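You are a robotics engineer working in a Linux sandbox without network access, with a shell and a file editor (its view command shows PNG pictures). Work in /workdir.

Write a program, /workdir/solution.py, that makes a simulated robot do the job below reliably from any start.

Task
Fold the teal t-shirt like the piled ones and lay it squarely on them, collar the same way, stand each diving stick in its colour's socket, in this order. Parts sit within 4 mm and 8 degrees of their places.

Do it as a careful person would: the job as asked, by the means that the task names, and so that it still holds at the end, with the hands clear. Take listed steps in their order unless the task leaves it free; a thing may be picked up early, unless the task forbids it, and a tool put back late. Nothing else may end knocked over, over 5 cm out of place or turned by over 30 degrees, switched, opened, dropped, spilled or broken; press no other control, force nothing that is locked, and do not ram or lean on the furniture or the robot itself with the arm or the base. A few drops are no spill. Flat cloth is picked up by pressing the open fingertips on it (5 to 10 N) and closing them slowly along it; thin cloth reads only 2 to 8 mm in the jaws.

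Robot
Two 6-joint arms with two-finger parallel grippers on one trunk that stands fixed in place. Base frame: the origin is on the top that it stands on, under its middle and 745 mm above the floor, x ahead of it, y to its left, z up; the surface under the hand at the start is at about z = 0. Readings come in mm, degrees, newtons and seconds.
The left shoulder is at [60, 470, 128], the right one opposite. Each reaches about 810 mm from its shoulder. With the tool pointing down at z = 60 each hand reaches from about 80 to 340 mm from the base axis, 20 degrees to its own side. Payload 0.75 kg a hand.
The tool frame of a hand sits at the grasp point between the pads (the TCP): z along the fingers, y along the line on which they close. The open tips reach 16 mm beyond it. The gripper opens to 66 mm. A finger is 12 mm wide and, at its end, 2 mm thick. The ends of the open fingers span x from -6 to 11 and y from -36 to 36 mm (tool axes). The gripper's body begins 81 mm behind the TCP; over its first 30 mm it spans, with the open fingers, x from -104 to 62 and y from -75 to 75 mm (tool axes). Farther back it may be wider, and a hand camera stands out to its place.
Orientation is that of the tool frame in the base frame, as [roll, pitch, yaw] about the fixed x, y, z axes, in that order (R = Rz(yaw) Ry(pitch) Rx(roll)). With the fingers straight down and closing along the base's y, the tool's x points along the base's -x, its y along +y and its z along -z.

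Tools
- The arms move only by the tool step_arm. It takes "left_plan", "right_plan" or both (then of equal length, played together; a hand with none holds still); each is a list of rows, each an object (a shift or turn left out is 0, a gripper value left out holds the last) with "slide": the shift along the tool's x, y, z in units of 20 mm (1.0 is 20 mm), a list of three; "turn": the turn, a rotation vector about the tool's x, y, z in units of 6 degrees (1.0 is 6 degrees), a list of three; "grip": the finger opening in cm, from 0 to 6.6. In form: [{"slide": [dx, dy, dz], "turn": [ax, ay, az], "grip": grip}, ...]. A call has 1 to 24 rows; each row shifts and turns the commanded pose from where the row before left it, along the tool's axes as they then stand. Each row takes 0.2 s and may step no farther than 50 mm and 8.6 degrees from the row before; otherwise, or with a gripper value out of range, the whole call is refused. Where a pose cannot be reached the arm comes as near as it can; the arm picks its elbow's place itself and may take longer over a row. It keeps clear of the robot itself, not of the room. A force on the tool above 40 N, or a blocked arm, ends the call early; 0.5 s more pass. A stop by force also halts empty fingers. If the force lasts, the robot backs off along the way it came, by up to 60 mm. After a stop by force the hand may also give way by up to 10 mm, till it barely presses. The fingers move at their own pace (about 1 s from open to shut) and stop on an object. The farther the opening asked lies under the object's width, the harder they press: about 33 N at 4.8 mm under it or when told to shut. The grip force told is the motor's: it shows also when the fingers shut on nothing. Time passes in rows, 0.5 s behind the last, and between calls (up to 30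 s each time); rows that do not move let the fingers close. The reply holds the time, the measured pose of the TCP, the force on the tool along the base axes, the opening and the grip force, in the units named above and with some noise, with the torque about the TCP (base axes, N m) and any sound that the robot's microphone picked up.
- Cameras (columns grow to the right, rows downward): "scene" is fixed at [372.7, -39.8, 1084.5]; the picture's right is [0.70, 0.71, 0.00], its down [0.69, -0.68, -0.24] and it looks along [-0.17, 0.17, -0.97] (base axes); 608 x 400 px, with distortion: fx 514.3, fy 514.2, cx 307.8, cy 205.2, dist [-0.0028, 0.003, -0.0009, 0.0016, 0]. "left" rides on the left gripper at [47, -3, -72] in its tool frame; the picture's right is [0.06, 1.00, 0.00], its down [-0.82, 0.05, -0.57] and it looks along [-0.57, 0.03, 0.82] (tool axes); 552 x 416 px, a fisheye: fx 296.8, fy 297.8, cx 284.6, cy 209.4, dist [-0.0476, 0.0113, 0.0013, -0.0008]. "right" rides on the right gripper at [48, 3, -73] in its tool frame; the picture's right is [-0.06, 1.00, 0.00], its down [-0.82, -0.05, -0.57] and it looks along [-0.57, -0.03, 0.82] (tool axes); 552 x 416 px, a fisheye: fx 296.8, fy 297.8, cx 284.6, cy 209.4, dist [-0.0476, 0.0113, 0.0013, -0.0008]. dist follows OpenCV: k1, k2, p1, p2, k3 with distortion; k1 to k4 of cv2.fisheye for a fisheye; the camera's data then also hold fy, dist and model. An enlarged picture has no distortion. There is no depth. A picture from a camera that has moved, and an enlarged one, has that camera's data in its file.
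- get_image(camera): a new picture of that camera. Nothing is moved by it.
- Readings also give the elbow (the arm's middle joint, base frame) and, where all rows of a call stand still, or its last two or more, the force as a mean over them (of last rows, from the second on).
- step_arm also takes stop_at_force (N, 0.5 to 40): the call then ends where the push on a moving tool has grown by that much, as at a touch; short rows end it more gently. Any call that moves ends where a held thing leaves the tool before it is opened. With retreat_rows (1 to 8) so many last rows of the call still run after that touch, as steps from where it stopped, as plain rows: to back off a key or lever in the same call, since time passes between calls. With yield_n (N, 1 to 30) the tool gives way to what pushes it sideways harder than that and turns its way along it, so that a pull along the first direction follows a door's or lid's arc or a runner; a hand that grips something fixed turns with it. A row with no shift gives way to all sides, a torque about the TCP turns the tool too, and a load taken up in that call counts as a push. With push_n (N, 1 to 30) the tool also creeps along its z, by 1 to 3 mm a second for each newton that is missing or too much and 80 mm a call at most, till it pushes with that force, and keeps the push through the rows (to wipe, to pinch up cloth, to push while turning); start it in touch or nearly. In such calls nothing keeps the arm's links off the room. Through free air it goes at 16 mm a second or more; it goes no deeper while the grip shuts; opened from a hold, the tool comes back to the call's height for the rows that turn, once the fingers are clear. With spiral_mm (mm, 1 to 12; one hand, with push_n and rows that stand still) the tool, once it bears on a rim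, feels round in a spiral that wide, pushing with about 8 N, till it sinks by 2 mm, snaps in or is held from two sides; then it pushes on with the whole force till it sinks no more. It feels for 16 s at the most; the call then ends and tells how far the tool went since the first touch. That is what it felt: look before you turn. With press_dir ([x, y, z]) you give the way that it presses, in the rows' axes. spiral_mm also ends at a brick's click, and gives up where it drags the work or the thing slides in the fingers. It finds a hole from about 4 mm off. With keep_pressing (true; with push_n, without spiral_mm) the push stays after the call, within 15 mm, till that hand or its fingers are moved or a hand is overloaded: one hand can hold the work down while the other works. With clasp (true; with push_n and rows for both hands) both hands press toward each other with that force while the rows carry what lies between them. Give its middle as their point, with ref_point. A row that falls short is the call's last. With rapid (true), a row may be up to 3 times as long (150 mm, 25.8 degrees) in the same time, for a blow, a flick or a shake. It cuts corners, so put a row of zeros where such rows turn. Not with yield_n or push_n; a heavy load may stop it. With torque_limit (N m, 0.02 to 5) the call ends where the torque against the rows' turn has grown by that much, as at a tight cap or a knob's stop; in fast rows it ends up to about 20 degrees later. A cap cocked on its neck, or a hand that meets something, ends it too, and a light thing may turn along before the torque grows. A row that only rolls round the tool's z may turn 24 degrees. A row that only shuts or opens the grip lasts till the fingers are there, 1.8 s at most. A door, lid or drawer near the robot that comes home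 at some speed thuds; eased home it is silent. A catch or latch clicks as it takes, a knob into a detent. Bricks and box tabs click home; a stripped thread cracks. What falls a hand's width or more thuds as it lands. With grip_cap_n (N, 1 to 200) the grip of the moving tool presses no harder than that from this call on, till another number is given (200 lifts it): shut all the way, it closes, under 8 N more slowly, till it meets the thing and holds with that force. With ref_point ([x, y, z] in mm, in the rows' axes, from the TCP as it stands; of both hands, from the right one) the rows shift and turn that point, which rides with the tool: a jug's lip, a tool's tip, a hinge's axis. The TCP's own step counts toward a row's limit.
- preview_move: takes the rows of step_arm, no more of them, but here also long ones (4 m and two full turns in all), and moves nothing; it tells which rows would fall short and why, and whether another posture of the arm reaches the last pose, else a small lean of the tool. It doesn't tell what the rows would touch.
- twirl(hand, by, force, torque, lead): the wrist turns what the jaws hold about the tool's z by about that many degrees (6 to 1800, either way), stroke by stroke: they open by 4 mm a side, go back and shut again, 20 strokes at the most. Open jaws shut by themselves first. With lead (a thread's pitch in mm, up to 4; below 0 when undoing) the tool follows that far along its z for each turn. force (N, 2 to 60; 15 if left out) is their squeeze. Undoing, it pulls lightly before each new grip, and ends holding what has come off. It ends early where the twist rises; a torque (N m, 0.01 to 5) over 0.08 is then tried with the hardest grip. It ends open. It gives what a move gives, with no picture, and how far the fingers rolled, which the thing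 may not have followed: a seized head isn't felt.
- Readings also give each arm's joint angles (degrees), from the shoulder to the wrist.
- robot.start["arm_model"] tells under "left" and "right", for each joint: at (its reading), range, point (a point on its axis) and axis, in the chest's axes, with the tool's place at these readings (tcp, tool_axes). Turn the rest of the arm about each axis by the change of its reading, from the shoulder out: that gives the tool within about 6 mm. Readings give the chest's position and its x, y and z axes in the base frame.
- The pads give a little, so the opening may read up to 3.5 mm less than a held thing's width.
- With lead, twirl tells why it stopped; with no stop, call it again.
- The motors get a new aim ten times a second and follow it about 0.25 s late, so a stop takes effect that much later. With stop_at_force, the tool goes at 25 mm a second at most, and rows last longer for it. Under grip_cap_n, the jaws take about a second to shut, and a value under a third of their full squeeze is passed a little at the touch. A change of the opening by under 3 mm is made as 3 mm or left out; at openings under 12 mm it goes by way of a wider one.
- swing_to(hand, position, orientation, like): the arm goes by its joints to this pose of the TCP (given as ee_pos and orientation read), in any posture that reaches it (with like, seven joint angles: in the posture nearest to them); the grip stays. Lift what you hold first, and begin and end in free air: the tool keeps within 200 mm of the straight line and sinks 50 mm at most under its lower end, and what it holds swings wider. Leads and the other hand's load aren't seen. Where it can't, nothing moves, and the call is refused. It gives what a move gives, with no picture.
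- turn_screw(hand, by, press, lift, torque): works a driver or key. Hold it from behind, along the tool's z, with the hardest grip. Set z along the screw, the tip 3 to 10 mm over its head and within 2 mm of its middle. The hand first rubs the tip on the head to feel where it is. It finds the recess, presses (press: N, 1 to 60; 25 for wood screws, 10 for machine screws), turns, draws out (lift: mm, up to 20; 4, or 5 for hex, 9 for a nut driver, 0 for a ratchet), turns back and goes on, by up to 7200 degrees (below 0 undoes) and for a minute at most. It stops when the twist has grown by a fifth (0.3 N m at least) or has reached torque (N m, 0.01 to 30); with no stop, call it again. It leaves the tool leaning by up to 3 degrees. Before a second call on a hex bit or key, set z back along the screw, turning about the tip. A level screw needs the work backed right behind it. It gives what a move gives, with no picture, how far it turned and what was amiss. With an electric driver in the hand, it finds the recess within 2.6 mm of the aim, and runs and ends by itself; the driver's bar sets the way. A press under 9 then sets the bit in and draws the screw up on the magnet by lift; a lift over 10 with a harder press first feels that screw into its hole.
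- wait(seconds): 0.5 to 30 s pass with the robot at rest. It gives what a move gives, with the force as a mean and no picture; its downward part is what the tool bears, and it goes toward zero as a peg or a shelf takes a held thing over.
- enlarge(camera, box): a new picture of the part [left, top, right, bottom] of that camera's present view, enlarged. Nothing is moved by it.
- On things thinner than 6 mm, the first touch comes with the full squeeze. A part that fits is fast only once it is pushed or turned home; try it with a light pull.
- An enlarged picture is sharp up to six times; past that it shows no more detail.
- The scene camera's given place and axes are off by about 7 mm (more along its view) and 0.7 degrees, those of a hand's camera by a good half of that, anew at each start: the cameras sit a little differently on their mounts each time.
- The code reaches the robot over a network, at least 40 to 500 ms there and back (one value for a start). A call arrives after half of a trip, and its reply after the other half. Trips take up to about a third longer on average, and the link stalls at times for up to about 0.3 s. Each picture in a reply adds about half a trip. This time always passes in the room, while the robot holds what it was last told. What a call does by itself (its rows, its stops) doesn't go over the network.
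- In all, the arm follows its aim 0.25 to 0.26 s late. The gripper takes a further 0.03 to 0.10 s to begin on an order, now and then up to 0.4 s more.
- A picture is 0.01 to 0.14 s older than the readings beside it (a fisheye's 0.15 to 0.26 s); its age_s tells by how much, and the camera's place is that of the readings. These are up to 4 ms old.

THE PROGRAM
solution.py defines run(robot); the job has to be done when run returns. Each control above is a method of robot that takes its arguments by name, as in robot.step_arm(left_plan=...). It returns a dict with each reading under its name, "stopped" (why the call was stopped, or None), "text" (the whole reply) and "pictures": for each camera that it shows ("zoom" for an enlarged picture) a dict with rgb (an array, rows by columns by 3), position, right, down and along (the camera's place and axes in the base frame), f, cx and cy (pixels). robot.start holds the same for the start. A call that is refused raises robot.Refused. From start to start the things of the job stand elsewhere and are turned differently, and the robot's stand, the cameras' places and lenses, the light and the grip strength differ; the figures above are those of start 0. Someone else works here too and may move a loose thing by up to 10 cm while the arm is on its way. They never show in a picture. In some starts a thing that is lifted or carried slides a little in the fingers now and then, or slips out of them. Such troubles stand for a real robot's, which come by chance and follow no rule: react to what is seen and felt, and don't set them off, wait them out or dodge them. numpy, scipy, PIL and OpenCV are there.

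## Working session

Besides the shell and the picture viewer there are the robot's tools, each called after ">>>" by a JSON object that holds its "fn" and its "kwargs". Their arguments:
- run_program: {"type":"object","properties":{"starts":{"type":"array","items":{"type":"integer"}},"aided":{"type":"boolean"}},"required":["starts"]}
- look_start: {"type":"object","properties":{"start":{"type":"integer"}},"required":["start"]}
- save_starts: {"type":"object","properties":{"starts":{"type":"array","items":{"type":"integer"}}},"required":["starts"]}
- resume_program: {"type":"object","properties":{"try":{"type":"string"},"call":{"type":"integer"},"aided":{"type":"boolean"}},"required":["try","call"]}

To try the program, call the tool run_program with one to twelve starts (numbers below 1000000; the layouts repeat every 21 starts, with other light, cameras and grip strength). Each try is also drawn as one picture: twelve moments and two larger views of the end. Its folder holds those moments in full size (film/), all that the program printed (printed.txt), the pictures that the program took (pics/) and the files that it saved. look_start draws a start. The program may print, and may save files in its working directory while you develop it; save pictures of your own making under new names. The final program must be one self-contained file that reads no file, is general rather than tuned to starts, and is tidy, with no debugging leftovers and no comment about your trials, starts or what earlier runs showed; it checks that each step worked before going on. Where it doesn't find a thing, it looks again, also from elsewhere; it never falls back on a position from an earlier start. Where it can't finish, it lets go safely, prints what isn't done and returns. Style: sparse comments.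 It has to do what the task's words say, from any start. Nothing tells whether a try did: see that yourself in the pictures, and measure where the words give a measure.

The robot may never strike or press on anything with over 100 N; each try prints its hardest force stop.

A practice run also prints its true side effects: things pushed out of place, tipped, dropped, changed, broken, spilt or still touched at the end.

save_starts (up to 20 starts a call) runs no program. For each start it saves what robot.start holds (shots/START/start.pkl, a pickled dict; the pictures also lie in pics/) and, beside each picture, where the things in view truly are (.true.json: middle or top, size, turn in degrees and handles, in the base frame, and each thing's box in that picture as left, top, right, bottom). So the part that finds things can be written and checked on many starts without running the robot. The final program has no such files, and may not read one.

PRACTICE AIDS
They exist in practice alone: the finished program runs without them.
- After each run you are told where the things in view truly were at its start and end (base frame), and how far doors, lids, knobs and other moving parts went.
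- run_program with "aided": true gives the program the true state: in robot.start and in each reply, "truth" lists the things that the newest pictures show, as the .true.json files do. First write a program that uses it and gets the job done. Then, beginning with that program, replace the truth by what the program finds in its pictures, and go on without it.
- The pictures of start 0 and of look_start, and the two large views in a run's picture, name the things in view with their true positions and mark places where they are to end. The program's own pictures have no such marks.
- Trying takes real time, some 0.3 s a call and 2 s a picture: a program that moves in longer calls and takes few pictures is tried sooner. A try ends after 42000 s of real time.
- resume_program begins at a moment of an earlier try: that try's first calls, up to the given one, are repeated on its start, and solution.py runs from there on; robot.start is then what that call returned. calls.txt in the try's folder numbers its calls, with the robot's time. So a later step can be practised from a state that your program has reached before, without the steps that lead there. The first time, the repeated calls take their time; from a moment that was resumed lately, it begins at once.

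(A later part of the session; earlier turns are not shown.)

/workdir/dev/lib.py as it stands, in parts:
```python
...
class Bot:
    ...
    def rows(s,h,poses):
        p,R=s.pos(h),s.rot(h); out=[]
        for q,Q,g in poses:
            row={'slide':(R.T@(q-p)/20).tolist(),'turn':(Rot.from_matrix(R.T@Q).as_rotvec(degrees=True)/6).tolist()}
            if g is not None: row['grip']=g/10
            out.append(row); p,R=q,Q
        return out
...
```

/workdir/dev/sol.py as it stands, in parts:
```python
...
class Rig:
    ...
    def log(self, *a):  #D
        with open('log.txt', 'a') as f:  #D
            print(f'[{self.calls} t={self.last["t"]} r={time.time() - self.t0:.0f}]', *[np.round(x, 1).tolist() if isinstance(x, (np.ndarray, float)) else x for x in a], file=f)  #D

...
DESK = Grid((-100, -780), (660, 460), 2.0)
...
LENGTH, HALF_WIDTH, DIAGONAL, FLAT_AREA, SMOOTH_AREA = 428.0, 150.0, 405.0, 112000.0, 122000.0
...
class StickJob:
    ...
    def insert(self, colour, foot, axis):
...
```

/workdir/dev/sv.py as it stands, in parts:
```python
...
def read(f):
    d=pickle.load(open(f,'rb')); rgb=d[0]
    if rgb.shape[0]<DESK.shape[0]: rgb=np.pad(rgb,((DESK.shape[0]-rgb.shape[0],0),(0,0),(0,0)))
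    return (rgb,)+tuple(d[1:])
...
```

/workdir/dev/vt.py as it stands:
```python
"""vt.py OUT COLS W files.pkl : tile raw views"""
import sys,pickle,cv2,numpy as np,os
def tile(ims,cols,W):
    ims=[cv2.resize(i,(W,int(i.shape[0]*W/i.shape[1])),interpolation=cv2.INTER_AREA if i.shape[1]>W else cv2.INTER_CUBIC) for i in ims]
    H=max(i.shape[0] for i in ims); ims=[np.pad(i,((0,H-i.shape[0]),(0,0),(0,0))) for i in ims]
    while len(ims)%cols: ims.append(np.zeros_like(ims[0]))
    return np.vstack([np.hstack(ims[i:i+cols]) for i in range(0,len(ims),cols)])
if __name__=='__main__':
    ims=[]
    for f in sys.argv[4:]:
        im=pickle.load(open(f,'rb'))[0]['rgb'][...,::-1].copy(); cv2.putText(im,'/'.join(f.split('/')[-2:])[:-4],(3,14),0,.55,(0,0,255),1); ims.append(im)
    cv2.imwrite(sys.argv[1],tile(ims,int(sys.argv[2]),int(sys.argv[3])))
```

```bash
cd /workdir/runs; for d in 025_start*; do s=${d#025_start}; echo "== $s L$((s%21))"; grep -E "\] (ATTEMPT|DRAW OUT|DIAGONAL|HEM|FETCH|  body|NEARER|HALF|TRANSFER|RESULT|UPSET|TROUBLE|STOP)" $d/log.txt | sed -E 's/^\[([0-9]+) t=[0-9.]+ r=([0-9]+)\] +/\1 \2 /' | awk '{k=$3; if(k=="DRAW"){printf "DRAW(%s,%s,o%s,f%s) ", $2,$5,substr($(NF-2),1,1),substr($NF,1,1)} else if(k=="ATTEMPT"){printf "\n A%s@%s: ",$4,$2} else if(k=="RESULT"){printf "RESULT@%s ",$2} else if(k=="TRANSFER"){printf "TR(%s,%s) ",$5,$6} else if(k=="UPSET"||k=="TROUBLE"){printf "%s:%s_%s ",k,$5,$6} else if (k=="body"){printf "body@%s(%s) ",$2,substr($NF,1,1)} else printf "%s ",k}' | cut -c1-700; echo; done
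```

```text
== 231 L0

 A0@246: DRAW(246,right,oF,fF) DIAGONAL HEM body@2375(F) HALF TR(219.9,183.0) RESULT@6138 
 A1@6157: DRAW(6157,right,oT,fF) DIAGONAL DRAW(7404,right,oF,fF) DIAGONAL DRAW(8296,right,oT,fT) DIAGONAL DRAW(9275,right,oF,fF) DIAGONAL TROUBLE:t-shirt_could 

== 233 L2

 A0@212: DRAW(212,right,oF,fF) DIAGONAL FETCH UPSET:hem_was DRAW(1929,right,oF,fF) DIAGONAL DRAW(3399,right,oF,fF) DIAGONAL DRAW(5194,right,oF,fF) DIAGONAL DRAW(6524,right,oF,fF) DIAGONAL DRAW(7703,right,oF,fF) DIAGONAL DRAW(8629,right,oF,fF) DIAGONAL FETCH UPSET:hem_was DRAW(9933,right,oF,fF) DIAGONAL TROUBLE:t-shirt_could 

== 236 L5

 A0@201: DRAW(201,right,oF,fF) DIAGONAL HEM body@2307(F) HALF TR(213.2,166.8) RESULT@6570 
 A1@6595: DRAW(6595,right,oT,fT) DIAGONAL DRAW(8002,right,oF,fF) DIAGONAL DRAW(9060,right,oF,fF) DIAGONAL DRAW(9964,right,oF,fF) DIAGONAL TROUBLE:t-shirt_could 

== 237 L6

 A0@258: DRAW(258,right,oF,fF) DIAGONAL HEM body@2886(F) HALF TR(214.3,183.4) RESULT@7310 
 A1@7342: DRAW(7342,right,oT,fT) DIAGONAL HEM body@9383(F) HALF NEARER TR(218.3,174.2) RESULT@12208 TROUBLE:t-shirt_does 

== 239 L8

 A0@240: DRAW(240,right,oF,fF) DIAGONAL HEM body@2574(F) HALF TR(214.1,170.5) RESULT@6499 
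 A1@6529: DRAW(6530,right,oT,fT) DIAGONAL HEM body@8353(F) HALF TR(213.1,191.6) RESULT@11435 TROUBLE:t-shirt_does 

== 241 L10

 A0@226: DRAW(226,right,oF,fF) DIAGONAL HEM body@2772(F) NEARER NEARER HALF NEARER TR(226.5,156.0) RESULT@8237 TROUBLE:t-shirt_does 

== 243 L12

 A0@226: DRAW(226,right,oF,fF) DIAGONAL FETCH HEM body@3314(F) NEARER HALF UPSET:shirt_slipped HALF TR(198.4,193.4) RESULT@8184 TROUBLE:t-shirt_does STOP STOP TROUBLE:standing_in 

== 244 L13

 A0@224: DRAW(224,right,oF,fF) DIAGONAL HEM body@2255(F) HALF STOP UPSET:shirt_slipped HALF TR(213.0,174.4) RESULT@6832 
 A1@6859: DRAW(6859,right,oT,fT) STOP UPSET:shirt_slipped DRAW(7248,left,oF,fF) UPSET:shirt_has DRAW(7294,left,oF,fF) UPSET:shirt_has DRAW(7342,left,oF,fF) UPSET:shirt_has DRAW(7381,left,oF,fF) UPSET:shirt_has DRAW(7419,left,oF,fF) UPSET:shirt_has DRAW(7458,left,oF,fF) UPSET:shirt_has DRAW(7497,left,oF,fF) UPSET:shirt_has DRAW(7536,left,oF,fF) UPSET:shirt_has DRAW(7573,left,oF,fF) UPSET:shirt_has DRAW(7612,left,oF,fF) UPSET:shirt_has DRAW(7652,left,oF,fF) UPSET:shirt_has DRAW(7691,left,oF,fF) UPSET:shirt_has DRAW(7730,left,oF,fF) UPSET:shirt_has DRAW(7768,left,oF,fF) UPSET:shirt_has DRAW(7808,left,oF,fF) UPSET:shirt_has DRAW(7845,left,oF,fF) UPSET:shirt_has DRAW(7897,left,oF,fF) UPSET:shirt_

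== 246 L15

 A0@224: DRAW(224,right,oF,fF) DIAGONAL HEM HEM body@3055(F) HALF TR(216.4,171.7) RESULT@7448 TROUBLE:t-shirt_does 

== 248 L17

 A0@255: DRAW(255,right,oF,fF) DIAGONAL HEM HEM DRAW(3198,right,oF,fF) DIAGONAL DRAW(4796,right,oF,fF) DIAGONAL DRAW(6036,right,oF,fF) DIAGONAL DRAW(7333,right,oF,fF) DIAGONAL DRAW(8672,right,oF,fF) DIAGONAL HEM TROUBLE:t-shirt_could 

== 250 L19

 A0@244: DRAW(245,right,oF,fF) DIAGONAL HEM body@2621(F) HALF TR(221.9,167.0) RESULT@6690 
 A1@6718: DRAW(6718,right,oT,fT) DIAGONAL FETCH HEM body@8880(F) HALF TR(210.0,176.4) RESULT@11503 TROUBLE:t-shirt_does 

== 251 L20

 A0@259: DRAW(259,right,oF,fF) DIAGONAL HEM body@2518(F) HALF TR(219.1,190.8) STOP RESULT@6530 
 A1@6549: DRAW(6549,left,oT,fT) DRAW(7065,right,oT,fT) DIAGONAL DRAW(8162,right,oF,fF) DIAGONAL DRAW(9280,right,oF,fF) DIAGONAL TROUBLE:t-shirt_could 
```

```bash
cd /workdir/dev; python t_tr.py 025 | cut -c1-220; cd ../runs; grep -h "RESULT" 025_start*/log.txt | sed -E 's/.*angle/angle/' | cut -c1-170; cat ../dev/top.py; cat ../dev/t_rd.py
```

```text
025/231  | table 219.9 183.0 | w [64, -58] 0 ['6.6', '7.2'] | res [229, 204] [11, 13, -11, 4] hem [[-70, -60], [-54, 66]] [51, 53] neck [-90, 8]
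025/236  | table 213.2 166.8 | w [55, -59] 0 ['6.8', '8.3'] | res [228, 177] [7, -7, -7, -7] hem [[-72, -26], [-70, 45]] [51, 47] neck [-92, 16]
025/237  | table 214.3 183.4 | w [63, -60] 0 ['8.8', '7.2'] | res [251, 198] [1, 16, 3, 10] hem [[-63, -81], [-56, 26]] [47, 53] neck [-96, -1]
025/237  | table 218.3 174.2 | w [63, -60] 0 ['6.4', '6.8'] | res [234, 240] [6, 25, 1, 29] hem [[-39, -91], [-47, 70]] [2, 47] neck [-95, -12]
025/239  | table 214.1 170.5 | w [61, -60] 0 ['6.7', '7.4'] | res [244, 229] [9, 17, -6, 23] hem [[-68, -105], [-51, 66]] [27, 45] neck [-95, 28]
025/239  | table 213.1 191.6 | w [63, -55] 0 ['6.7', '5.3'] | res [257, 208] [-6, 20, 31, 8] hem [[-37, -103], [-43, 48]] [32, 59] neck [-134, 34]
025/241  | table 226.5 156.0 | w [51, -49] 0 ['6.3', '7.3'] | res [240, 171] [0, -9, 15, -2] hem [[-67, -23], [-81, 52]] [46, 46] neck [-120, -4]
025/243  | table 198.4 193.4 | w [73, -52] 0 ['8.9', '8.2'] | res [250, 235] [0, 40, 10, 25] hem [[-98, -65], [-46, 111]] [45, 31] neck [-118, 3]
025/244  | table 213.0 174.4 | w [62, -57] 0 ['6.8', '7.0'] | res [228, 206] [4, 14, -5, 5] hem [[-78, -81], [-71, 75]] [48, 47] neck [-98, 7]
025/246  | table 216.4 171.7 | w [62, -62] 0 ['7.0', '5.3'] | res [230, 187] [9, -6, -1, 17] hem [[-7, -115], [-27, 36]] [55, 45] neck [-90, -17]
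025/250  | table 221.9 167.0 | w [60, -58] 0 ['6.5', '7.8'] | res [235, 200] [3, 16, 1, -4] hem [[-43, -51], [-39, 53]] [48, 49] neck [-102, -8]
025/250  | table 210.0 176.4 | w [47, -54] 0 ['8.1', '9.1'] | res [222, 224] [4, 32, -9, 12] hem [[-75, -69], [-55, -9]] [46, 55] neck [-89, -30]
025/251  | table 219.1 190.8 | w [64, -69] 0 ['6.6', '7.0'] | res [227, 224] [10, 24, -14, 14] hem [[-58, -98], [-63, 86]] [41, 47] neck [-92, 8]
angle 1.5 shape l,w,fill,collar,turn,sun,crease [0.2, 66.8, 74.8, 37.3, 3.2, 29.0, 79.7] place [96.8, 48.7, 18.8] 2.3921123
angle 1.0 shape l,w,fill,collar,turn,sun,crease [6.0, 52.7, 89.7, 58.2, 23.3, 17.3, 45.3] place [56.3, 31.1, 12.5] 2.951516
angle -10.5 shape l,w,fill,collar,turn,sun,crease [101.7, 41.4, 102.2, 131.5, 129.1, 104.6, 177.5] place [121.6, -4.2, 131.2] 2.4358726
angle -6.0 shape l,w,fill,collar,turn,sun,crease [20.3, 233.9, 108.1, 69.9, 104.8, 76.7, 230.8] place [225.0, -4.1, 75.0] 1.8962349
angle -7.5 shape l,w,fill,collar,turn,sun,crease [70.4, 182.1, 132.3, 53.3, 102.4, 167.4, 171.9] place [174.5, 29.3, 93.8] 2.4490154
angle -14.0 shape l,w,fill,collar,turn,sun,crease [128.7, 86.5, 105.9, 149.9, 81.1, 184.9, 220.7] place [238.9, 29.2, 175.0] 3.247733
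angle 6.5 shape l,w,fill,collar,turn,sun,crease [50.6, 80.8, 68.5, 26.3, 24.6, 19.2, 107.3] place [117.2, 39.4, 81.2] 3.1309738
angle 15.0 shape l,w,fill,collar,turn,sun,crease [93.7, 208.7, 111.1, 63.0, 18.0, 105.7, 168.6] place [306.1, -1.2, 187.5] 3.3493338
angle 5.0 shape l,w,fill,collar,turn,sun,crease [4.1, 79.1, 92.7, 77.3, 5.1, 32.0, 113.2] place [111.1, 23.0, 62.5] 2.6187932
angle 9.5 shape l,w,fill,collar,turn,sun,crease [3.3, 10.6, 75.1, 41.6, 11.1, 15.3, 66.7] place [128.0, 27.7, 118.8] 1.7323917
angle -1.5 shape l,w,fill,collar,turn,sun,crease [27.8, 47.7, 77.6, 74.9, 72.9, 19.0, 179.9] place [120.5, 16.2, 18.8] 3.0637074
angle 8.5 shape l,w,fill,collar,turn,sun,crease [34.2, 157.5, 127.8, 126.4, 11.0, 124.8, 229.0] place [246.1, 42.0, 106.2] 2.9530816
angle -2.0 shape l,w,fill,collar,turn,sun,crease [10.6, 158.7, 71.0, 4.5, 25.5, 43.8, 84.7] place [184.7, 63.5, 25.0] 2.948122
"""top.py OUT RUN[:starts].. : every judged result in the pile's frame, with measures"""
import sys,glob,re,pickle,ast; sys.path.insert(0,'/workdir/dev')
from sol import *
def results(run):
    for d in sorted(glob.glob(f'/workdir/runs/{run}_start*')):
        L=open(d+'/log.txt').read().splitlines(); n=0
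        for l in L:
            m=re.search(r'\] pile (\[.*?\]) (\S+) (\S+)',l)
            if m: c,a,ln=vec(ast.literal_eval(m[1])),float(m[2]),float(m[3]); pile=Frame(c+bearing(a)*(ln/2+5-PILE_LENGTH),a)
            if '] survey' in l: f=f'{d}/s{int(l[1:].split()[0]):03d}.pkl'
            if '] RESULT' in l:
                rgb,o,t,z=pickle.load(open(f,'rb')); n+=1
                yield d.split('start')[-1]+'abcdefgh'[n-1],pile,Blob(o,rgb.astype(np.float32),np.ones(DESK.shape,bool)),t
def picture(pile,b,text):
    g=np.stack(np.meshgrid(np.arange(-35,265,1.),np.arange(-150,150,1.),indexing='ij'),-1)
    px=((pile.origin+g@pile.axes-DESK.low)/2).astype(np.float32)
    im=cv2.remap(b.rgb,px[...,::-1].copy(),None,cv2.INTER_CUBIC).clip(0,255).astype(np.uint8)[...,::-1].copy()
    cv2.rectangle(im,(150-94,35),(150+94,35+229),(0,0,255),1)
    for i,s in enumerate(text): cv2.putText(im,s,(2,13+i*270//max(1,len(text)-1)),0,0.5,(0,0,255) if i==0 else (0,0,0),2 if i==0 else 1)
    return im
if __name__=='__main__':
    ims=[]
    for run in sys.argv[2:]:
        for k,pile,b,t in results(run): ims.append(picture(pile,b,[k]))
    ims+=[ims[0]*0]*(-len(ims)%6)
    cv2.imwrite(sys.argv[1],np.vstack([np.hstack(ims[i:i+6]) for i in range(0,len(ims),6)]))
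import sys,glob,re,ast,os; sys.path.insert(0,'/workdir/dev')
from sv import *
def crop(f,marks,label):
    rgb,o,t,z=read(f)[:4]; c=(o.max(0)+o.min(0))/2; k=1.3
    g=np.stack(np.meshgrid(np.arange(-290,290,k),np.arange(-290,290,k),indexing='ij'),-1)
    px=((c+g-DESK.low)/2).astype(np.float32)
    im=(cv2.remap(rgb,px[...,::-1].copy(),None,cv2.INTER_CUBIC)[...,::-1]*1.5).clip(0,255).astype(np.uint8).copy()
    P=lambda q:(int((q[1]-c[1]+290)/k),int((q[0]-c[0]+290)/k))
    for q,col in zip(t['own_corners']+[t['neck']],[(255,0,0),(255,255,255),(0,255,0),(0,255,255),(255,0,255)]): cv2.circle(im,P(q),5,col,2)
    for q in marks: cv2.drawMarker(im,P(q),(0,0,255),cv2.MARKER_CROSS,12,2)
    cv2.putText(im,label,(2,16),0,.6,(0,0,255),2); return im
rows=[]
for a in sys.argv[1:]:
    run,k,att=a.split(':'); d=f'/workdir/runs/{run}_start{k}'; L=open(d+'/log.txt').read().split('\n'); on=False; ims=[]
    for i,l in enumerate(L):
        if '] ATTEMPT' in l: on=l.split('ATTEMPT')[1].split()[0]==att
        if '] survey' in l and '] pile' not in L[i+1]: f=f'{d}/s{int(l[1:].split()[0]):03d}.pkl'
        m=re.search(r'\] (DIAGONAL|HEM|FOLD 1) ',l)
        if on and m:
            sh=[]
            for x in L[i:i+16]:
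                if 'carried' in x: break
                y=re.search(r'shut.*? [lr]:(\[.*?\]).* w(\S+)',x)
                if y: sh.append((ast.literal_eval(y[1]),y[2]))
            ims.append(crop(f,[s[0] for s in sh] if m[1]!='FOLD 1' else [],f'{k} {m[1]} '+' '.join(s[1] for s in sh)))
            if m[1]=='FOLD 1': on=False
    ims=ims[:4]; rows.append(np.hstack(ims+[ims[0]*0]*(4-len(ims))))
cv2.imwrite('/tmp/a.png',np.vstack(rows))
```

```bash
cd /workdir/dev; python top.py /tmp/a.png 025; ls -la /tmp/a.png
```

```text
-rw-r--r-- 1 agent agent 1491350 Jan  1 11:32 /tmp/a.png
```

View /tmp/a.png

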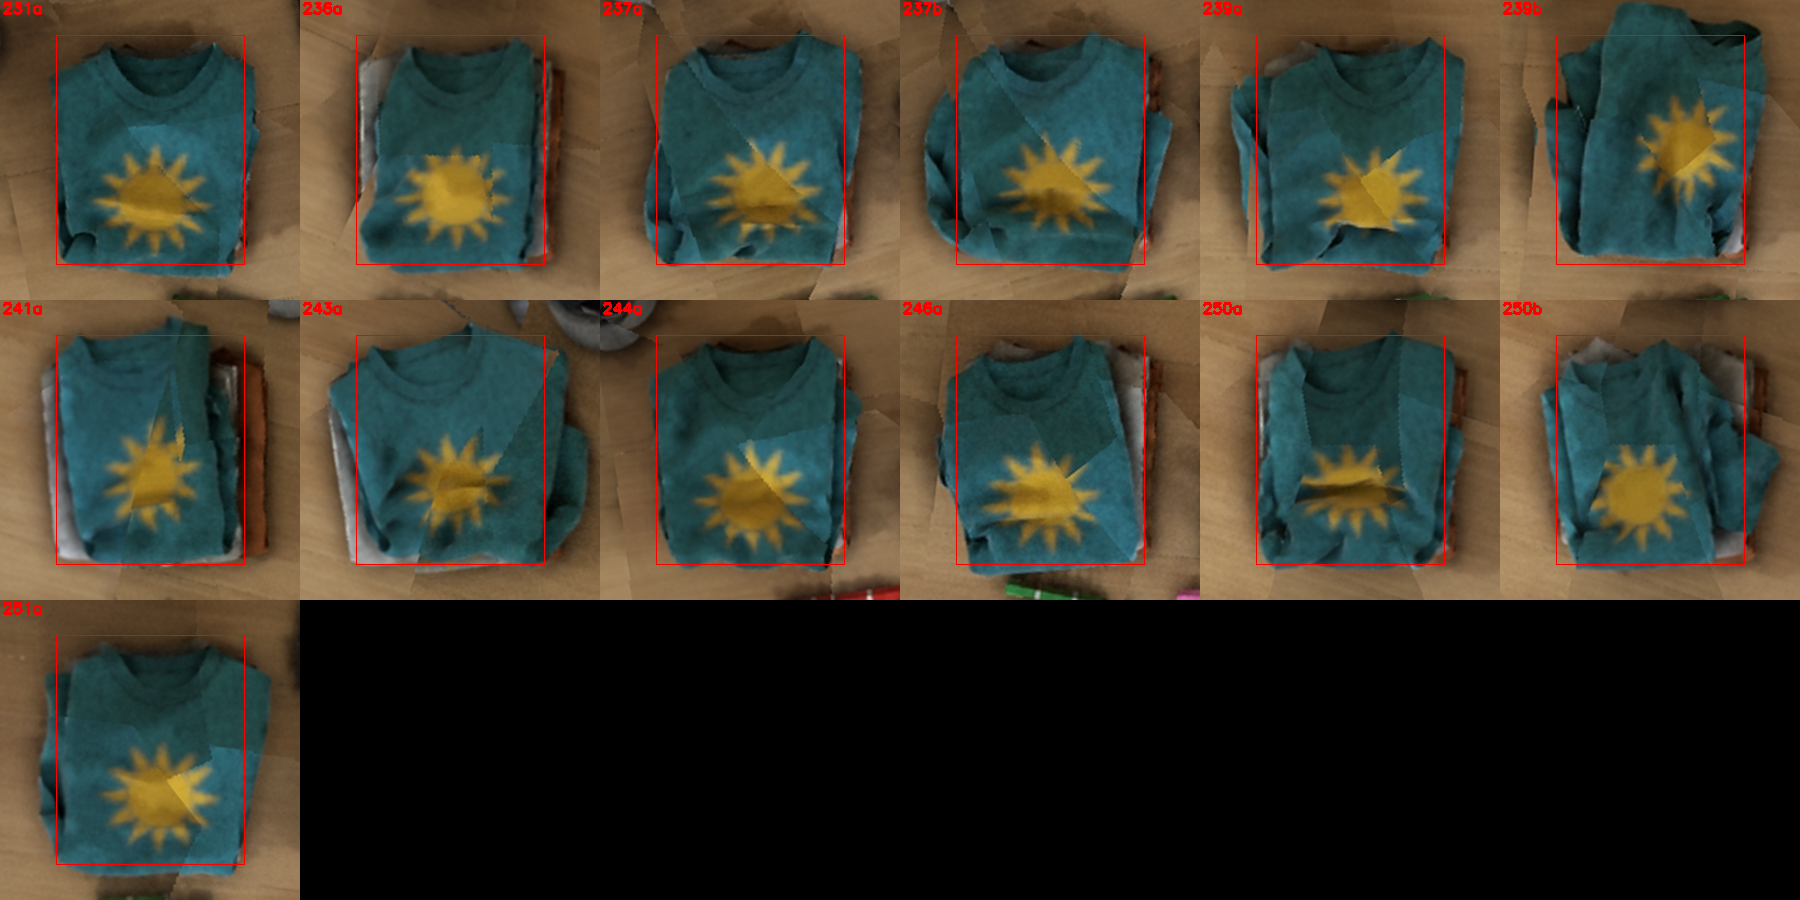

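```bash
cd /workdir/dev; cat > t_seq.py <<'EOF'
"""t_seq.py N RUN:start:attempt.. : every survey of a spread, with true corners (hem b blue, hem a white, sleeve a green, sleeve b yellow, neck magenta) and pinches"""
import sys,glob,re,ast,os; sys.path.insert(0,'/workdir/dev')
from sv import *
def crop(f,marks,label,k=1.95):
    rgb,o,t,z=read(f)[:4]; c=(o.max(0)+o.min(0))/2
    g=np.stack(np.meshgrid(np.arange(-290,290,k),np.arange(-290,290,k),indexing='ij'),-1)
    px=((c+g-DESK.low)/2).astype(np.float32)
    im=(cv2.remap(rgb,px[...,::-1].copy(),None,cv2.INTER_CUBIC)[...,::-1]*1.5).clip(0,255).astype(np.uint8).copy()
    P=lambda q:(int((q[1]-c[1]+290)/k),int((q[0]-c[0]+290)/k))
    if t:
        for q,col in zip(t['own_corners']+[t['neck']],[(255,0,0),(255,255,255),(0,255,0),(0,255,255),(255,0,255)]): cv2.circle(im,P(q),5,col,2)
    for q in marks: cv2.drawMarker(im,P(q),(0,0,255),cv2.MARKER_CROSS,12,2)
    cv2.putText(im,label,(2,14),0,.5,(0,0,255),2); return im
N=int(sys.argv[1]); rows=[]
for a in sys.argv[2:]:
    run,k,att,*skip=a.split(':'); d=f'/workdir/runs/{run}_start{k}'; L=open(d+'/log.txt').read().split('\n'); on=False; ims=[]
    for i,l in enumerate(L):
        if '] ATTEMPT' in l: on=l.split('ATTEMPT')[1].split()[0]==att
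        if '] survey' in l and '] pile' not in L[i+1]: f=f'{d}/s{int(l[1:].split()[0]):03d}.pkl'
        m=re.search(r'\] (DRAW|FETCH|DIAGONAL|HEM|FOLD 1|TROUBLE) ',l)
        if on and m:
            sh=[]
            for x in L[i:i+16]:
                if 'carried' in x: break
                y=re.search(r'shut.*? [lr]:(\[.*?\]).* w(\S+)',x)
                if y: sh.append((ast.literal_eval(y[1]),y[2]))
            ims.append(crop(f,[s[0] for s in sh] if m[1]!='FOLD 1' else [],f'{k} {m[1][:4]} '+' '.join(s[1] for s in sh)))
            if m[1] in('FOLD 1','TROUBLE'): on=False
    ims=ims[int(skip[0]) if skip else 0:][:N]; rows.append(np.hstack(ims+[ims[0]*0]*(N-len(ims))))
cv2.imwrite('/tmp/a.png',np.vstack(rows))
EOF
python t_seq.py 6 025:233:0:1 025:233:0:7 025:248:0:1 025:248:0:7
```

```text
(no output)
```

View /tmp/a.png

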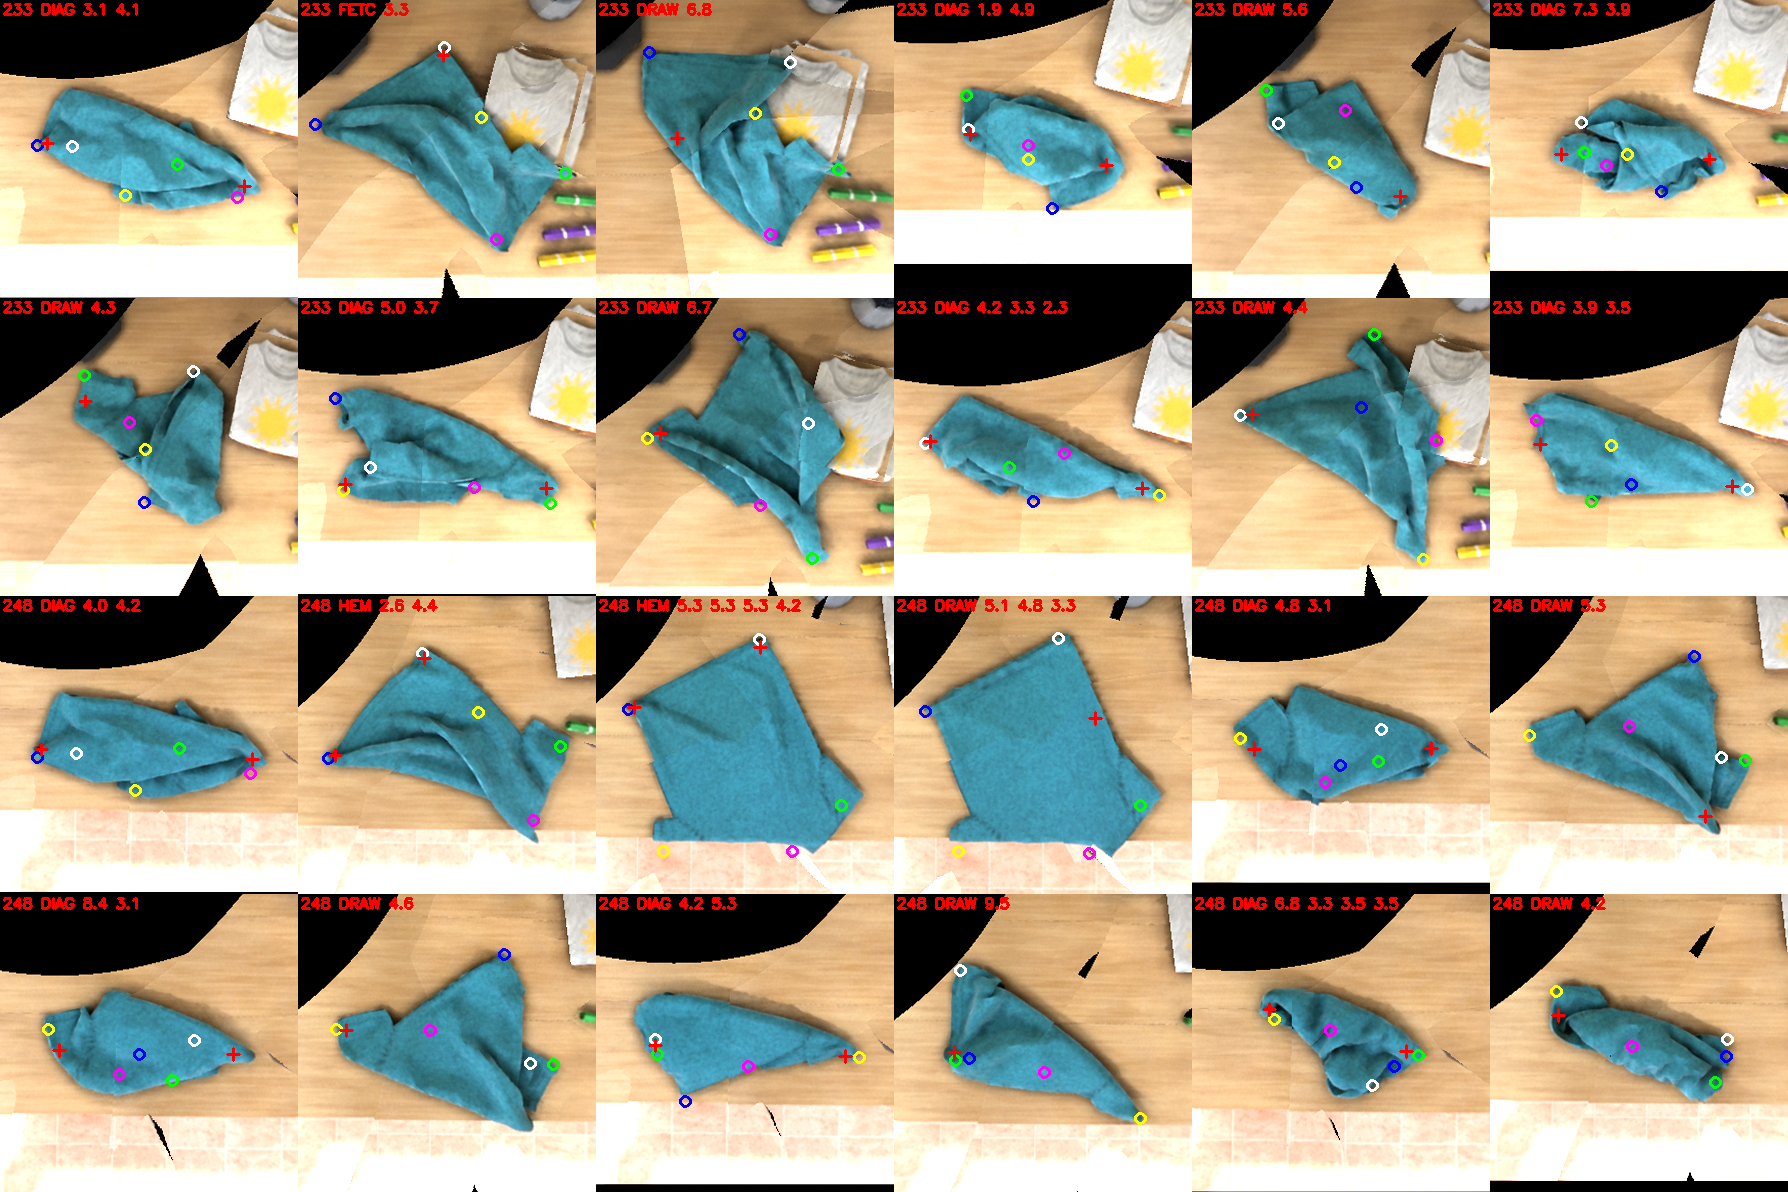

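```bash
cd /workdir/runs; grep -E "\] (DRAW|FETCH|  fetched|HEM|collar|  any|lane|slant|survey|UPSET)" 025_start233/log.txt | sed -n 3,16p | cut -c1-200; echo; grep -E "\] (DRAW|FETCH|  fetched|HEM|collar|  any|lane|slant|survey|UPSET|   goal|   TRUE)" 025_start248/log.txt | sed -n 4,26p | cut -c1-200; cd ../dev; python t_seq.py 6 025:231:1:0 025:236:1:0 025:251:1:0 025:237:1:0 025:250:1:0
```

```text
[43 t=67.4 r=210] survey right 2 area 33076 cut 0
[43 t=67.4 r=211] lane [170.0, -350.0] 18.0 edge 560.0 [21, -9, -9, -12, -4, -13, 45, -19, 43, 42, 126, 63]
[43 t=67.4 r=212] slant [260.0, -440.0] 55.0 [29, 25, 132, 25, 131, 34, 53, 53, 49, 41, 50, 34]
[43 t=67.4 r=212] DRAW OUT right [396.1, -521.2] -66.8 lead None collar 3.478153 [0, 0] over False flipped False
[57 t=92.7 r=856] survey right 2 area 57572 cut 0
[76 t=125.0 r=1597] survey right 3 area 81812 cut 0
[76 t=125.0 r=1597] collar None 6.099412 square 32.4 area 81812.0
[76 t=125.0 r=1597] FETCH [110.0, -218.9] [54.0, 142.9] to [164.0, -76.0] 42.0
[89 t=145.2 r=1901] survey right 3 area 81096 cut 0
[89 t=145.2 r=1901]   fetched [5.2, 108.1]
[89 t=145.2 r=1901] UPSET the hem was lost
[97 t=153.8 r=1929] survey right 4 area 81316 cut 0
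[97 t=153.8 r=1929]   any collar (array([ 294.35437644, -337.91105632]), -58.46783009390008) 3.9079297
[97 t=153.8 r=1929] DRAW OUT right [302.6, -313.6] -83.3 lead [336.1, -312.3] collar 3.9079297 [0, 0] over False flipped False

[46 t=76.8 r=254]    TRUE [[280, -67, 1], [339, -98, 1], [377, -117, 5], [203, -36, 1]] [360.0, -161.0, 1.0] {'top_z': 73.0, 'lies_open': 0.24}
[46 t=76.8 r=254] lane [170.0, -270.0] 27.0 edge 600.0 [135, 136, 70, 112, 88, 42, 70, 170, 142, 99, 60, 43]
[46 t=76.8 r=255] slant [365.0, -320.0] 70.0 [147, 133, 248, 176, 97, 80, 117, 81, 154, 72, 46, 171]
[46 t=76.8 r=255] DRAW OUT right [394.9, -162.4] -47.0 lead None collar 3.1365273 [0, 0] over False flipped False
[58 t=100.7 r=851] survey right 2 area 60112 cut 0
[58 t=100.7 r=851]    TRUE [[398, -546, 4], [390, -470, 4], [381, -271, 1], [463, -356, 6]] [430.0, -131.0, 2.0] {'top_z': 39.0, 'lies_open': 0.41}
[68 t=121.9 r=1365]    goal [505.3, 65.5, 25.0] [365.0, -320.0, 25.0] off [1.2, -2.6, 0.9] [1.6, 1.1, -1.3]
[77 t=133.4 r=1516] survey right 3 area 80032 cut 0
[77 t=133.4 r=1516]    TRUE [[373, -331, 10], [167, -148, 2], [348, 121, 1], [282, -37, 1]] [494.0, 70.0, 2.0] {'top_z': 39.0, 'lies_open': 0.55}
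[77 t=133.4 r=1516] collar None 5.110638 square 48.1 area 80032.0
[77 t=133.4 r=1516] HEM [158.1, -144.4] [371.4, -335.5] 286.3 half 132.2
[88 t=160.5 r=2201]    goal [126.0, -144.1, 22.0] [246.0, -379.6, 22.0] off [3.4, -0.0, -8.8] [-0.3, 0.0, -0.6]
[99 t=176.5 r=2322] survey right 4 area 117028 cut 0
[99 t=176.5 r=2322]    TRUE [[254, -399, 8], [118, -144, 1], [442, 17, 2], [531, -330, -58]] [531.0, -78.0, -31.0] {'top_z': 25.0, 'lies_open': 0.82}
[99 t=176.5 r=2322] collar None 5.5841923 square 26.5 area 117028.0
[99 t=176.5 r=2322]   any collar (array([530.99189685, -91.14364599]), -1.7691204994273448) 4.1543136
[99 t=176.5 r=2322] HEM [116.0, -134.0] [248.3, -399.3] 296.5 half 137.2
[111 t=203.4 r=3057]    goal [123.7, -139.5, 22.0] [248.3, -384.1, 22.0] off [1.0, 0.8, -2.7] [4.2, 3.9, -1.5]
[122 t=217.9 r=3198] survey right 4 area 118952 cut 0
[122 t=217.9 r=3198]    TRUE [[258, -403, 3], [116, -143, 5], [443, 17, 3], [532, -339, -53]] [535.0, -84.0, -26.0] {'top_z': 24.0, 'lies_open': 0.84}
[122 t=217.9 r=3198] collar None 5.6353617 square 27.9 area 118952.0
[122 t=217.9 r=3198]   any collar (array([313.34928914, -16.88287521]), 115.39288212695072) 4.1520357
[122 t=217.9 r=3198] DRAW OUT right [262.3, -57.2] 124.0 lead [269.1, -37.9] collar 4.1520357 [0, 0] over False flipped False
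```

View /tmp/a.png

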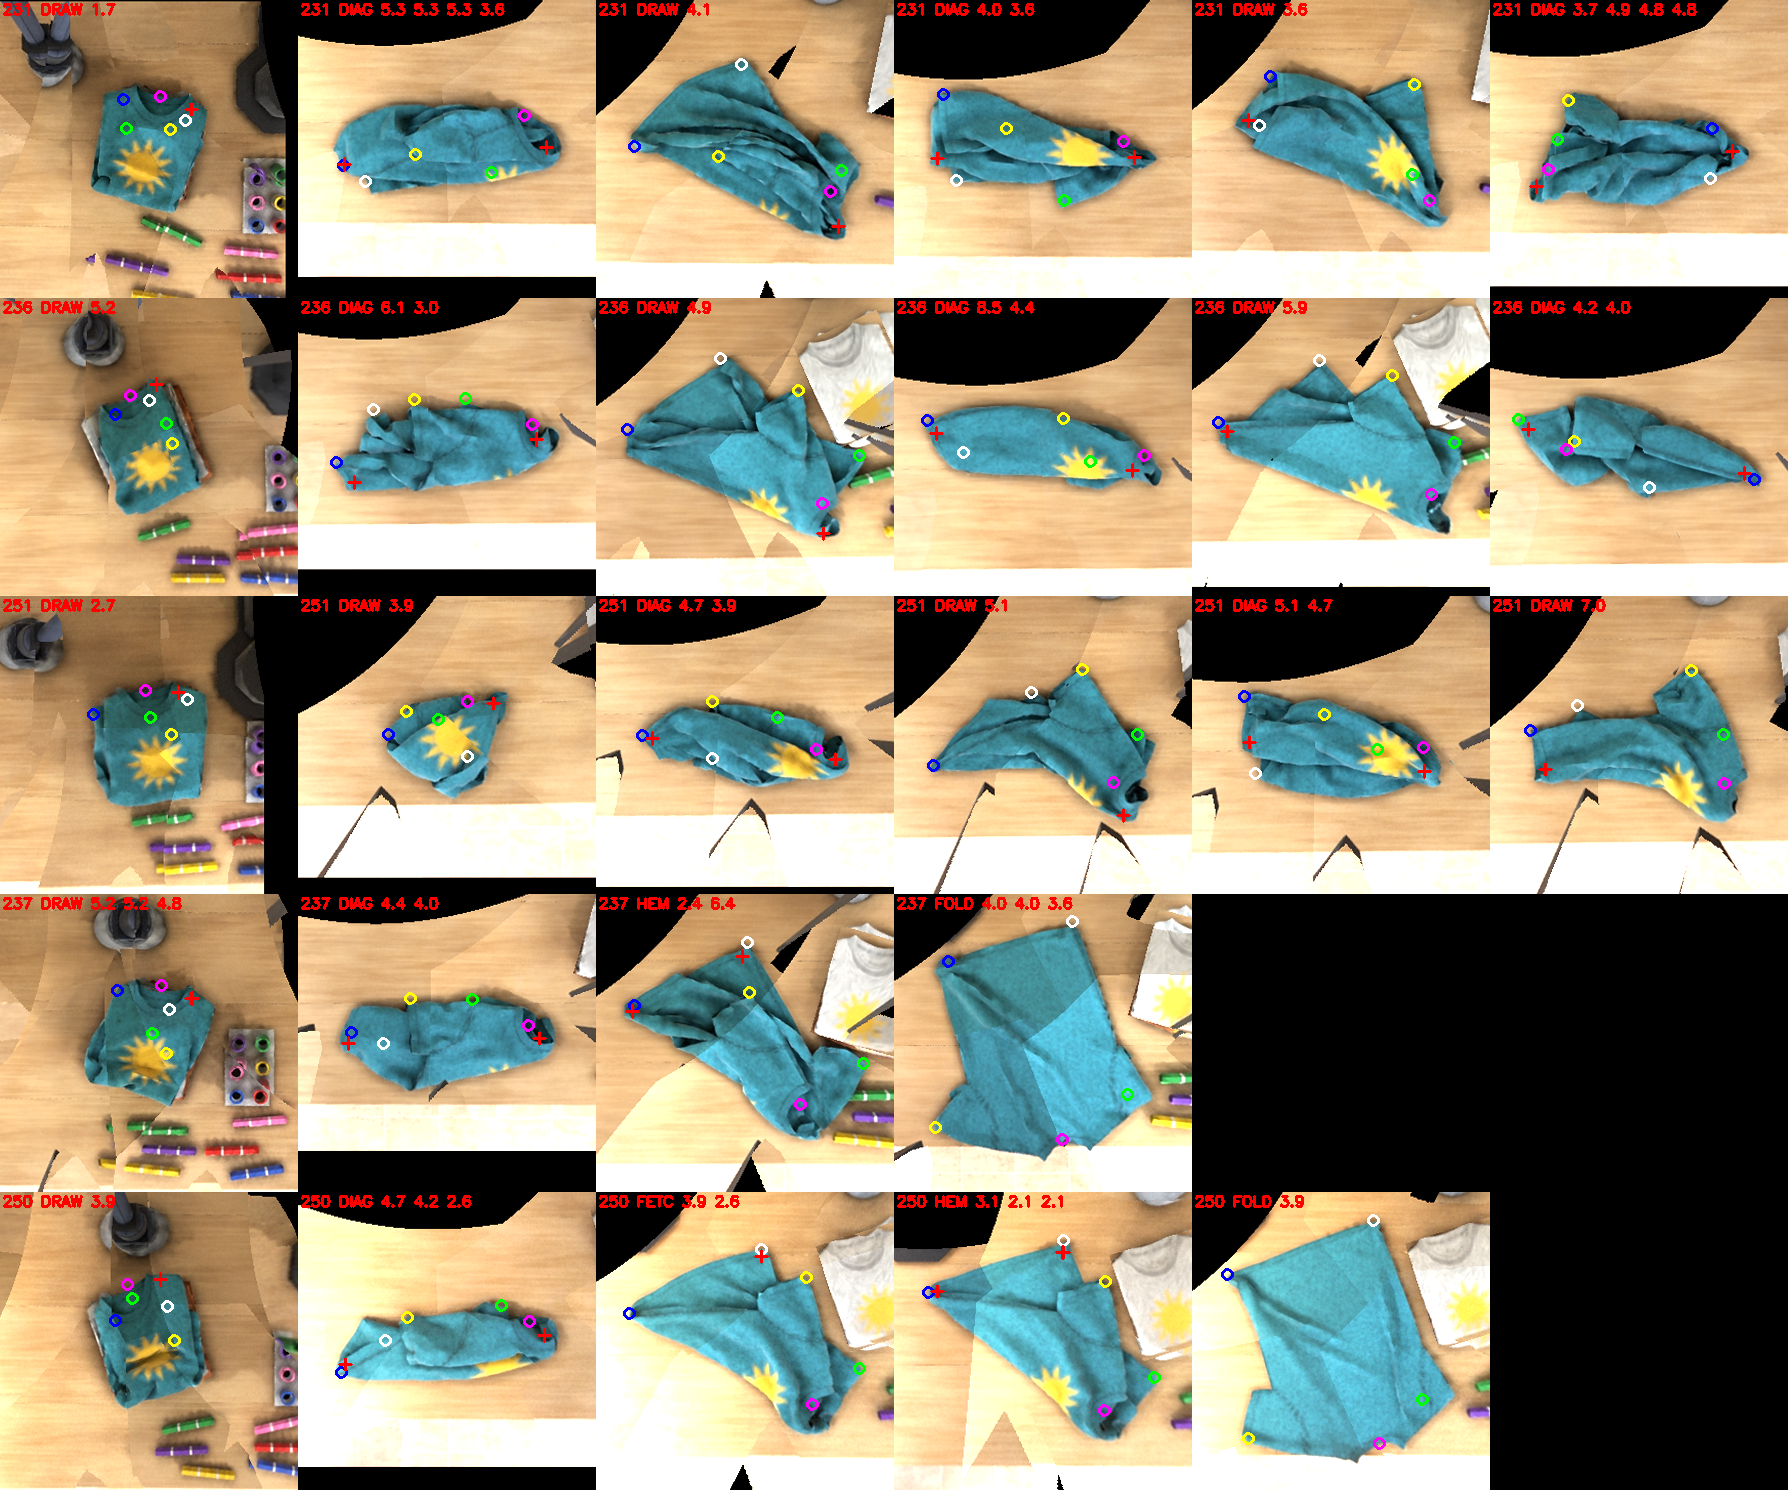

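```bash
cd /workdir/runs; echo 244; grep -n "" 025_start244/log.txt | awk -F: '/ATTEMPT 1/{f=1} f' | grep -v TRUE | head -24 | cut -d: -f2- | cut -c1-260; echo; grep -B7 -A4 -m1 "STOP" 025_start244/log.txt | cut -c1-250; echo 251; grep -B6 -A4 -m1 "STOP" 025_start251/log.txt | cut -c1-260
```

```text
244
[210 t=370.3 r=6859] ATTEMPT 1
[210 t=370.3 r=6859] DRAW OUT right [99.5, 221.5] 139.0 lead [87.8, 211.0] collar 3.0756168 [1, 2] over True flipped True
[212 t=374.9 r=6875]   hover right [18.7, 60.1, 145.6] edge off 4.3938 shift [-2.8, 2.0]
[213 t=376.3 r=6892]    want right [106.4, 216.0, 49.2] at [107.8, 214.9, 49.2]
[214 t=379.2 r=7046] shut r:[115, 223, 46] F[0, -10, 6] w2.5 g4.8 
[215 t=380.2 r=7100] shut anew r:[114, 223, 46] F[2, 6, 9] w1.7 g33.2 
[215 t=380.2 r=7100]    nudged right [99.5, 221.5, 200.0] [99.5, 221.5, 200.0] 12.0
[216 t=382.6 r=7210] STOP r:[151, 125, 203] F[1, 8, 4] w0.0 g25.8 stopped in row 7 (right hand): the held thing left the tool; the commanded pose is now the measured one
[216 t=382.6 r=7210] SHORT 0 22 [[-196.0, 657.0, -283.0]] t: 382.6 left_ee_pos: [242.4, 332.0, 280.5] left_orientation: [-177.7, -1.3, 133.6] left_contact_force: [0.9, -0.4, 1.0] left_wrist_torque: [-0.09, -0.04, 0.0] left_width: 65.7 left_grasp_force: 0.0 lef
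[216 t=382.6 r=7210] carried r:[151, 125, 203] F[1, 8, 4] w0.0 g25.8 stopped in row 7 (right hand): the held thing left the tool; the commanded pose is now the measured one
[218 t=385.4 r=7221] UPSET the shirt slipped out of the fingers
[224 t=393.4 r=7248] survey right 3 area 60440 cut 0
[224 t=393.4 r=7248] DRAW OUT left [327.3, 278.1] 37.2 lead None collar 3.5826886 [0, 0] over False flipped False
[226 t=397.0 r=7260]   hover left [1.7, 67.8, 68.7] edge off -79.51318 shift [-25.0, -70.5]
[227 t=398.5 r=7265] UPSET the shirt has been moved
[234 t=407.1 r=7294] survey right 3 area 60336 cut 0
[234 t=407.1 r=7294] DRAW OUT left [330.3, 277.5] 36.6 lead None collar 3.5711453 [0, 0] over False flipped False
[236 t=410.7 r=7305]   hover left [1.9, 68.2, 67.4] edge off -80.30078 shift [-28.8, -70.4]
[237 t=412.2 r=7311] UPSET the shirt has been moved
[244 t=420.8 r=7342] survey right 3 area 60572 cut 0
[244 t=420.8 r=7342] DRAW OUT left [329.5, 277.6] 36.7 lead None collar 3.6909187 [0, 0] over False flipped False
[246 t=424.3 r=7352]   hover left [1.7, 68.1, 67.5] edge off -80.30078 shift [-28.3, -71.9]
[247 t=425.9 r=7355] UPSET the shirt has been moved
[254 t=434.4 r=7381] survey right 3 area 60820 cut 0

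[140 t=239.3 r=3952]   hover right [9.5, 45.6, 154.6] edge off 4.3938 shift [-1.2, -2.6]
[142 t=242.6 r=3963]   hover left [34.8, 36.2, -59.1] edge off 2.0 shift [0.3, -0.3]
[143 t=243.8 r=3981]    want left [118.3, -124.3, 7.8] at [118.1, -125.0, 8.3]
[144 t=246.2 r=4130] shut l:[124, -131, 8] F[1, 2, 9] w2.5 g6.1 
[145 t=247.7 r=4225] shut anew l:[123, -131, 7] F[-1, 4, 9] w1.9 g33.2 
[145 t=247.7 r=4225]    want right [120.0, -223.0, 5.1] at [117.5, -221.8, 9.1]
[146 t=249.9 r=4359] shut r:[121, -220, 5] F[1, -1, 6] w9.3 g3.2 
[147 t=251.7 r=4458] STOP l:[150, -118, 34] F[2, -2, 1] w1.9 g32.8 r:[152, -227, 50] F[0, -1, 2] w8.2 g0.0 stopped in row 3 (right hand): the held thing left the tool; the commanded pose is now the measured one
[147 t=251.7 r=4458] SHORT 0 17 [[-338.0, 9.0, 6.0], [-340.0, 1.0, 22.0]] t: 251.7 left_ee_pos: [154.5, -105.4, 48.1] left_orientation: [178.7, 36.7, 77.1] left_contact_force: [1.5, -1.8, 1.2] left_wrist_torque: [0.16, 0.0, -0.17] left_width: 1.9 lef
[147 t=251.7 r=4458] carried l:[150, -118, 34] F[2, -2, 1] w1.9 g32.8 r:[152, -227, 50] F[0, -1, 2] w8.2 g0.0 stopped in row 3 (right hand): the held thing left the tool; the commanded pose is now the measured one
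[151 t=257.0 r=4615] UPSET the shirt slipped out of the fingers
[158 t=268.6 r=4655] survey right 3 area 62316 cut 0
251
[164 t=311.6 r=5181]   plan right cost 46.5 far 359 dips [60, 68, 80, 80, 80, 80, 80, 80, 80, 80, 70, 55, 55, 40, 40, 37, 37, 37, 37, 37, 37, 37] trail 21
[166 t=319.6 r=5209]   hover right [-3.4, 31.7, 95.1] edge off -5.6 shift [5.2, 6.2]
[168 t=323.7 r=5223]   hover left [-22.9, 58.8, 141.2] edge off 2.0 shift [0.0, 0.0]
[169 t=325.4 r=5236]    want left [315.7, -96.7, 14.5] at [318.9, -94.9, 13.8]
[170 t=328.1 r=5377] shut l:[320, -103, 4] F[-3, 11, 10] w7.4 g22.2 
[170 t=328.1 r=5377]    want right [331.2, -222.8, 14.5] at [328.9, -227.6, 15.7]
[171 t=330.7 r=5544] STOP r:[333, -219, 8] F[0, 2, 0] w7.8 g16.1 stopped in row 9 (right hand): the force on the tool passed its limit at 48 N (the readings are from after the stop); the commanded pose is now the measured one
[171 t=330.7 r=5544] shut r:[333, -219, 8] F[0, 2, 0] w7.8 g16.1 stopped in row 9 (right hand): the force on the tool passed its limit at 48 N (the readings are from after the stop); the commanded pose is now the measured one
[172 t=331.7 r=5595] shut again r:[333, -219, 9] F[0, 0, 1] w7.8 g15.3 
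[174 t=340.5 r=6007] carried l:[42, 296, 224] F[1, -8, 5] w6.6 g20.1 r:[54, 163, 221] F[0, 6, 5] w7.0 g13.7 
[175 t=341.5 r=6050]    goal [43.5, 295.1, 217.4] [52.2, 162.7, 219.1] off [-0.1, 0.8, 1.3] [2.2, 0.3, 1.0]
```

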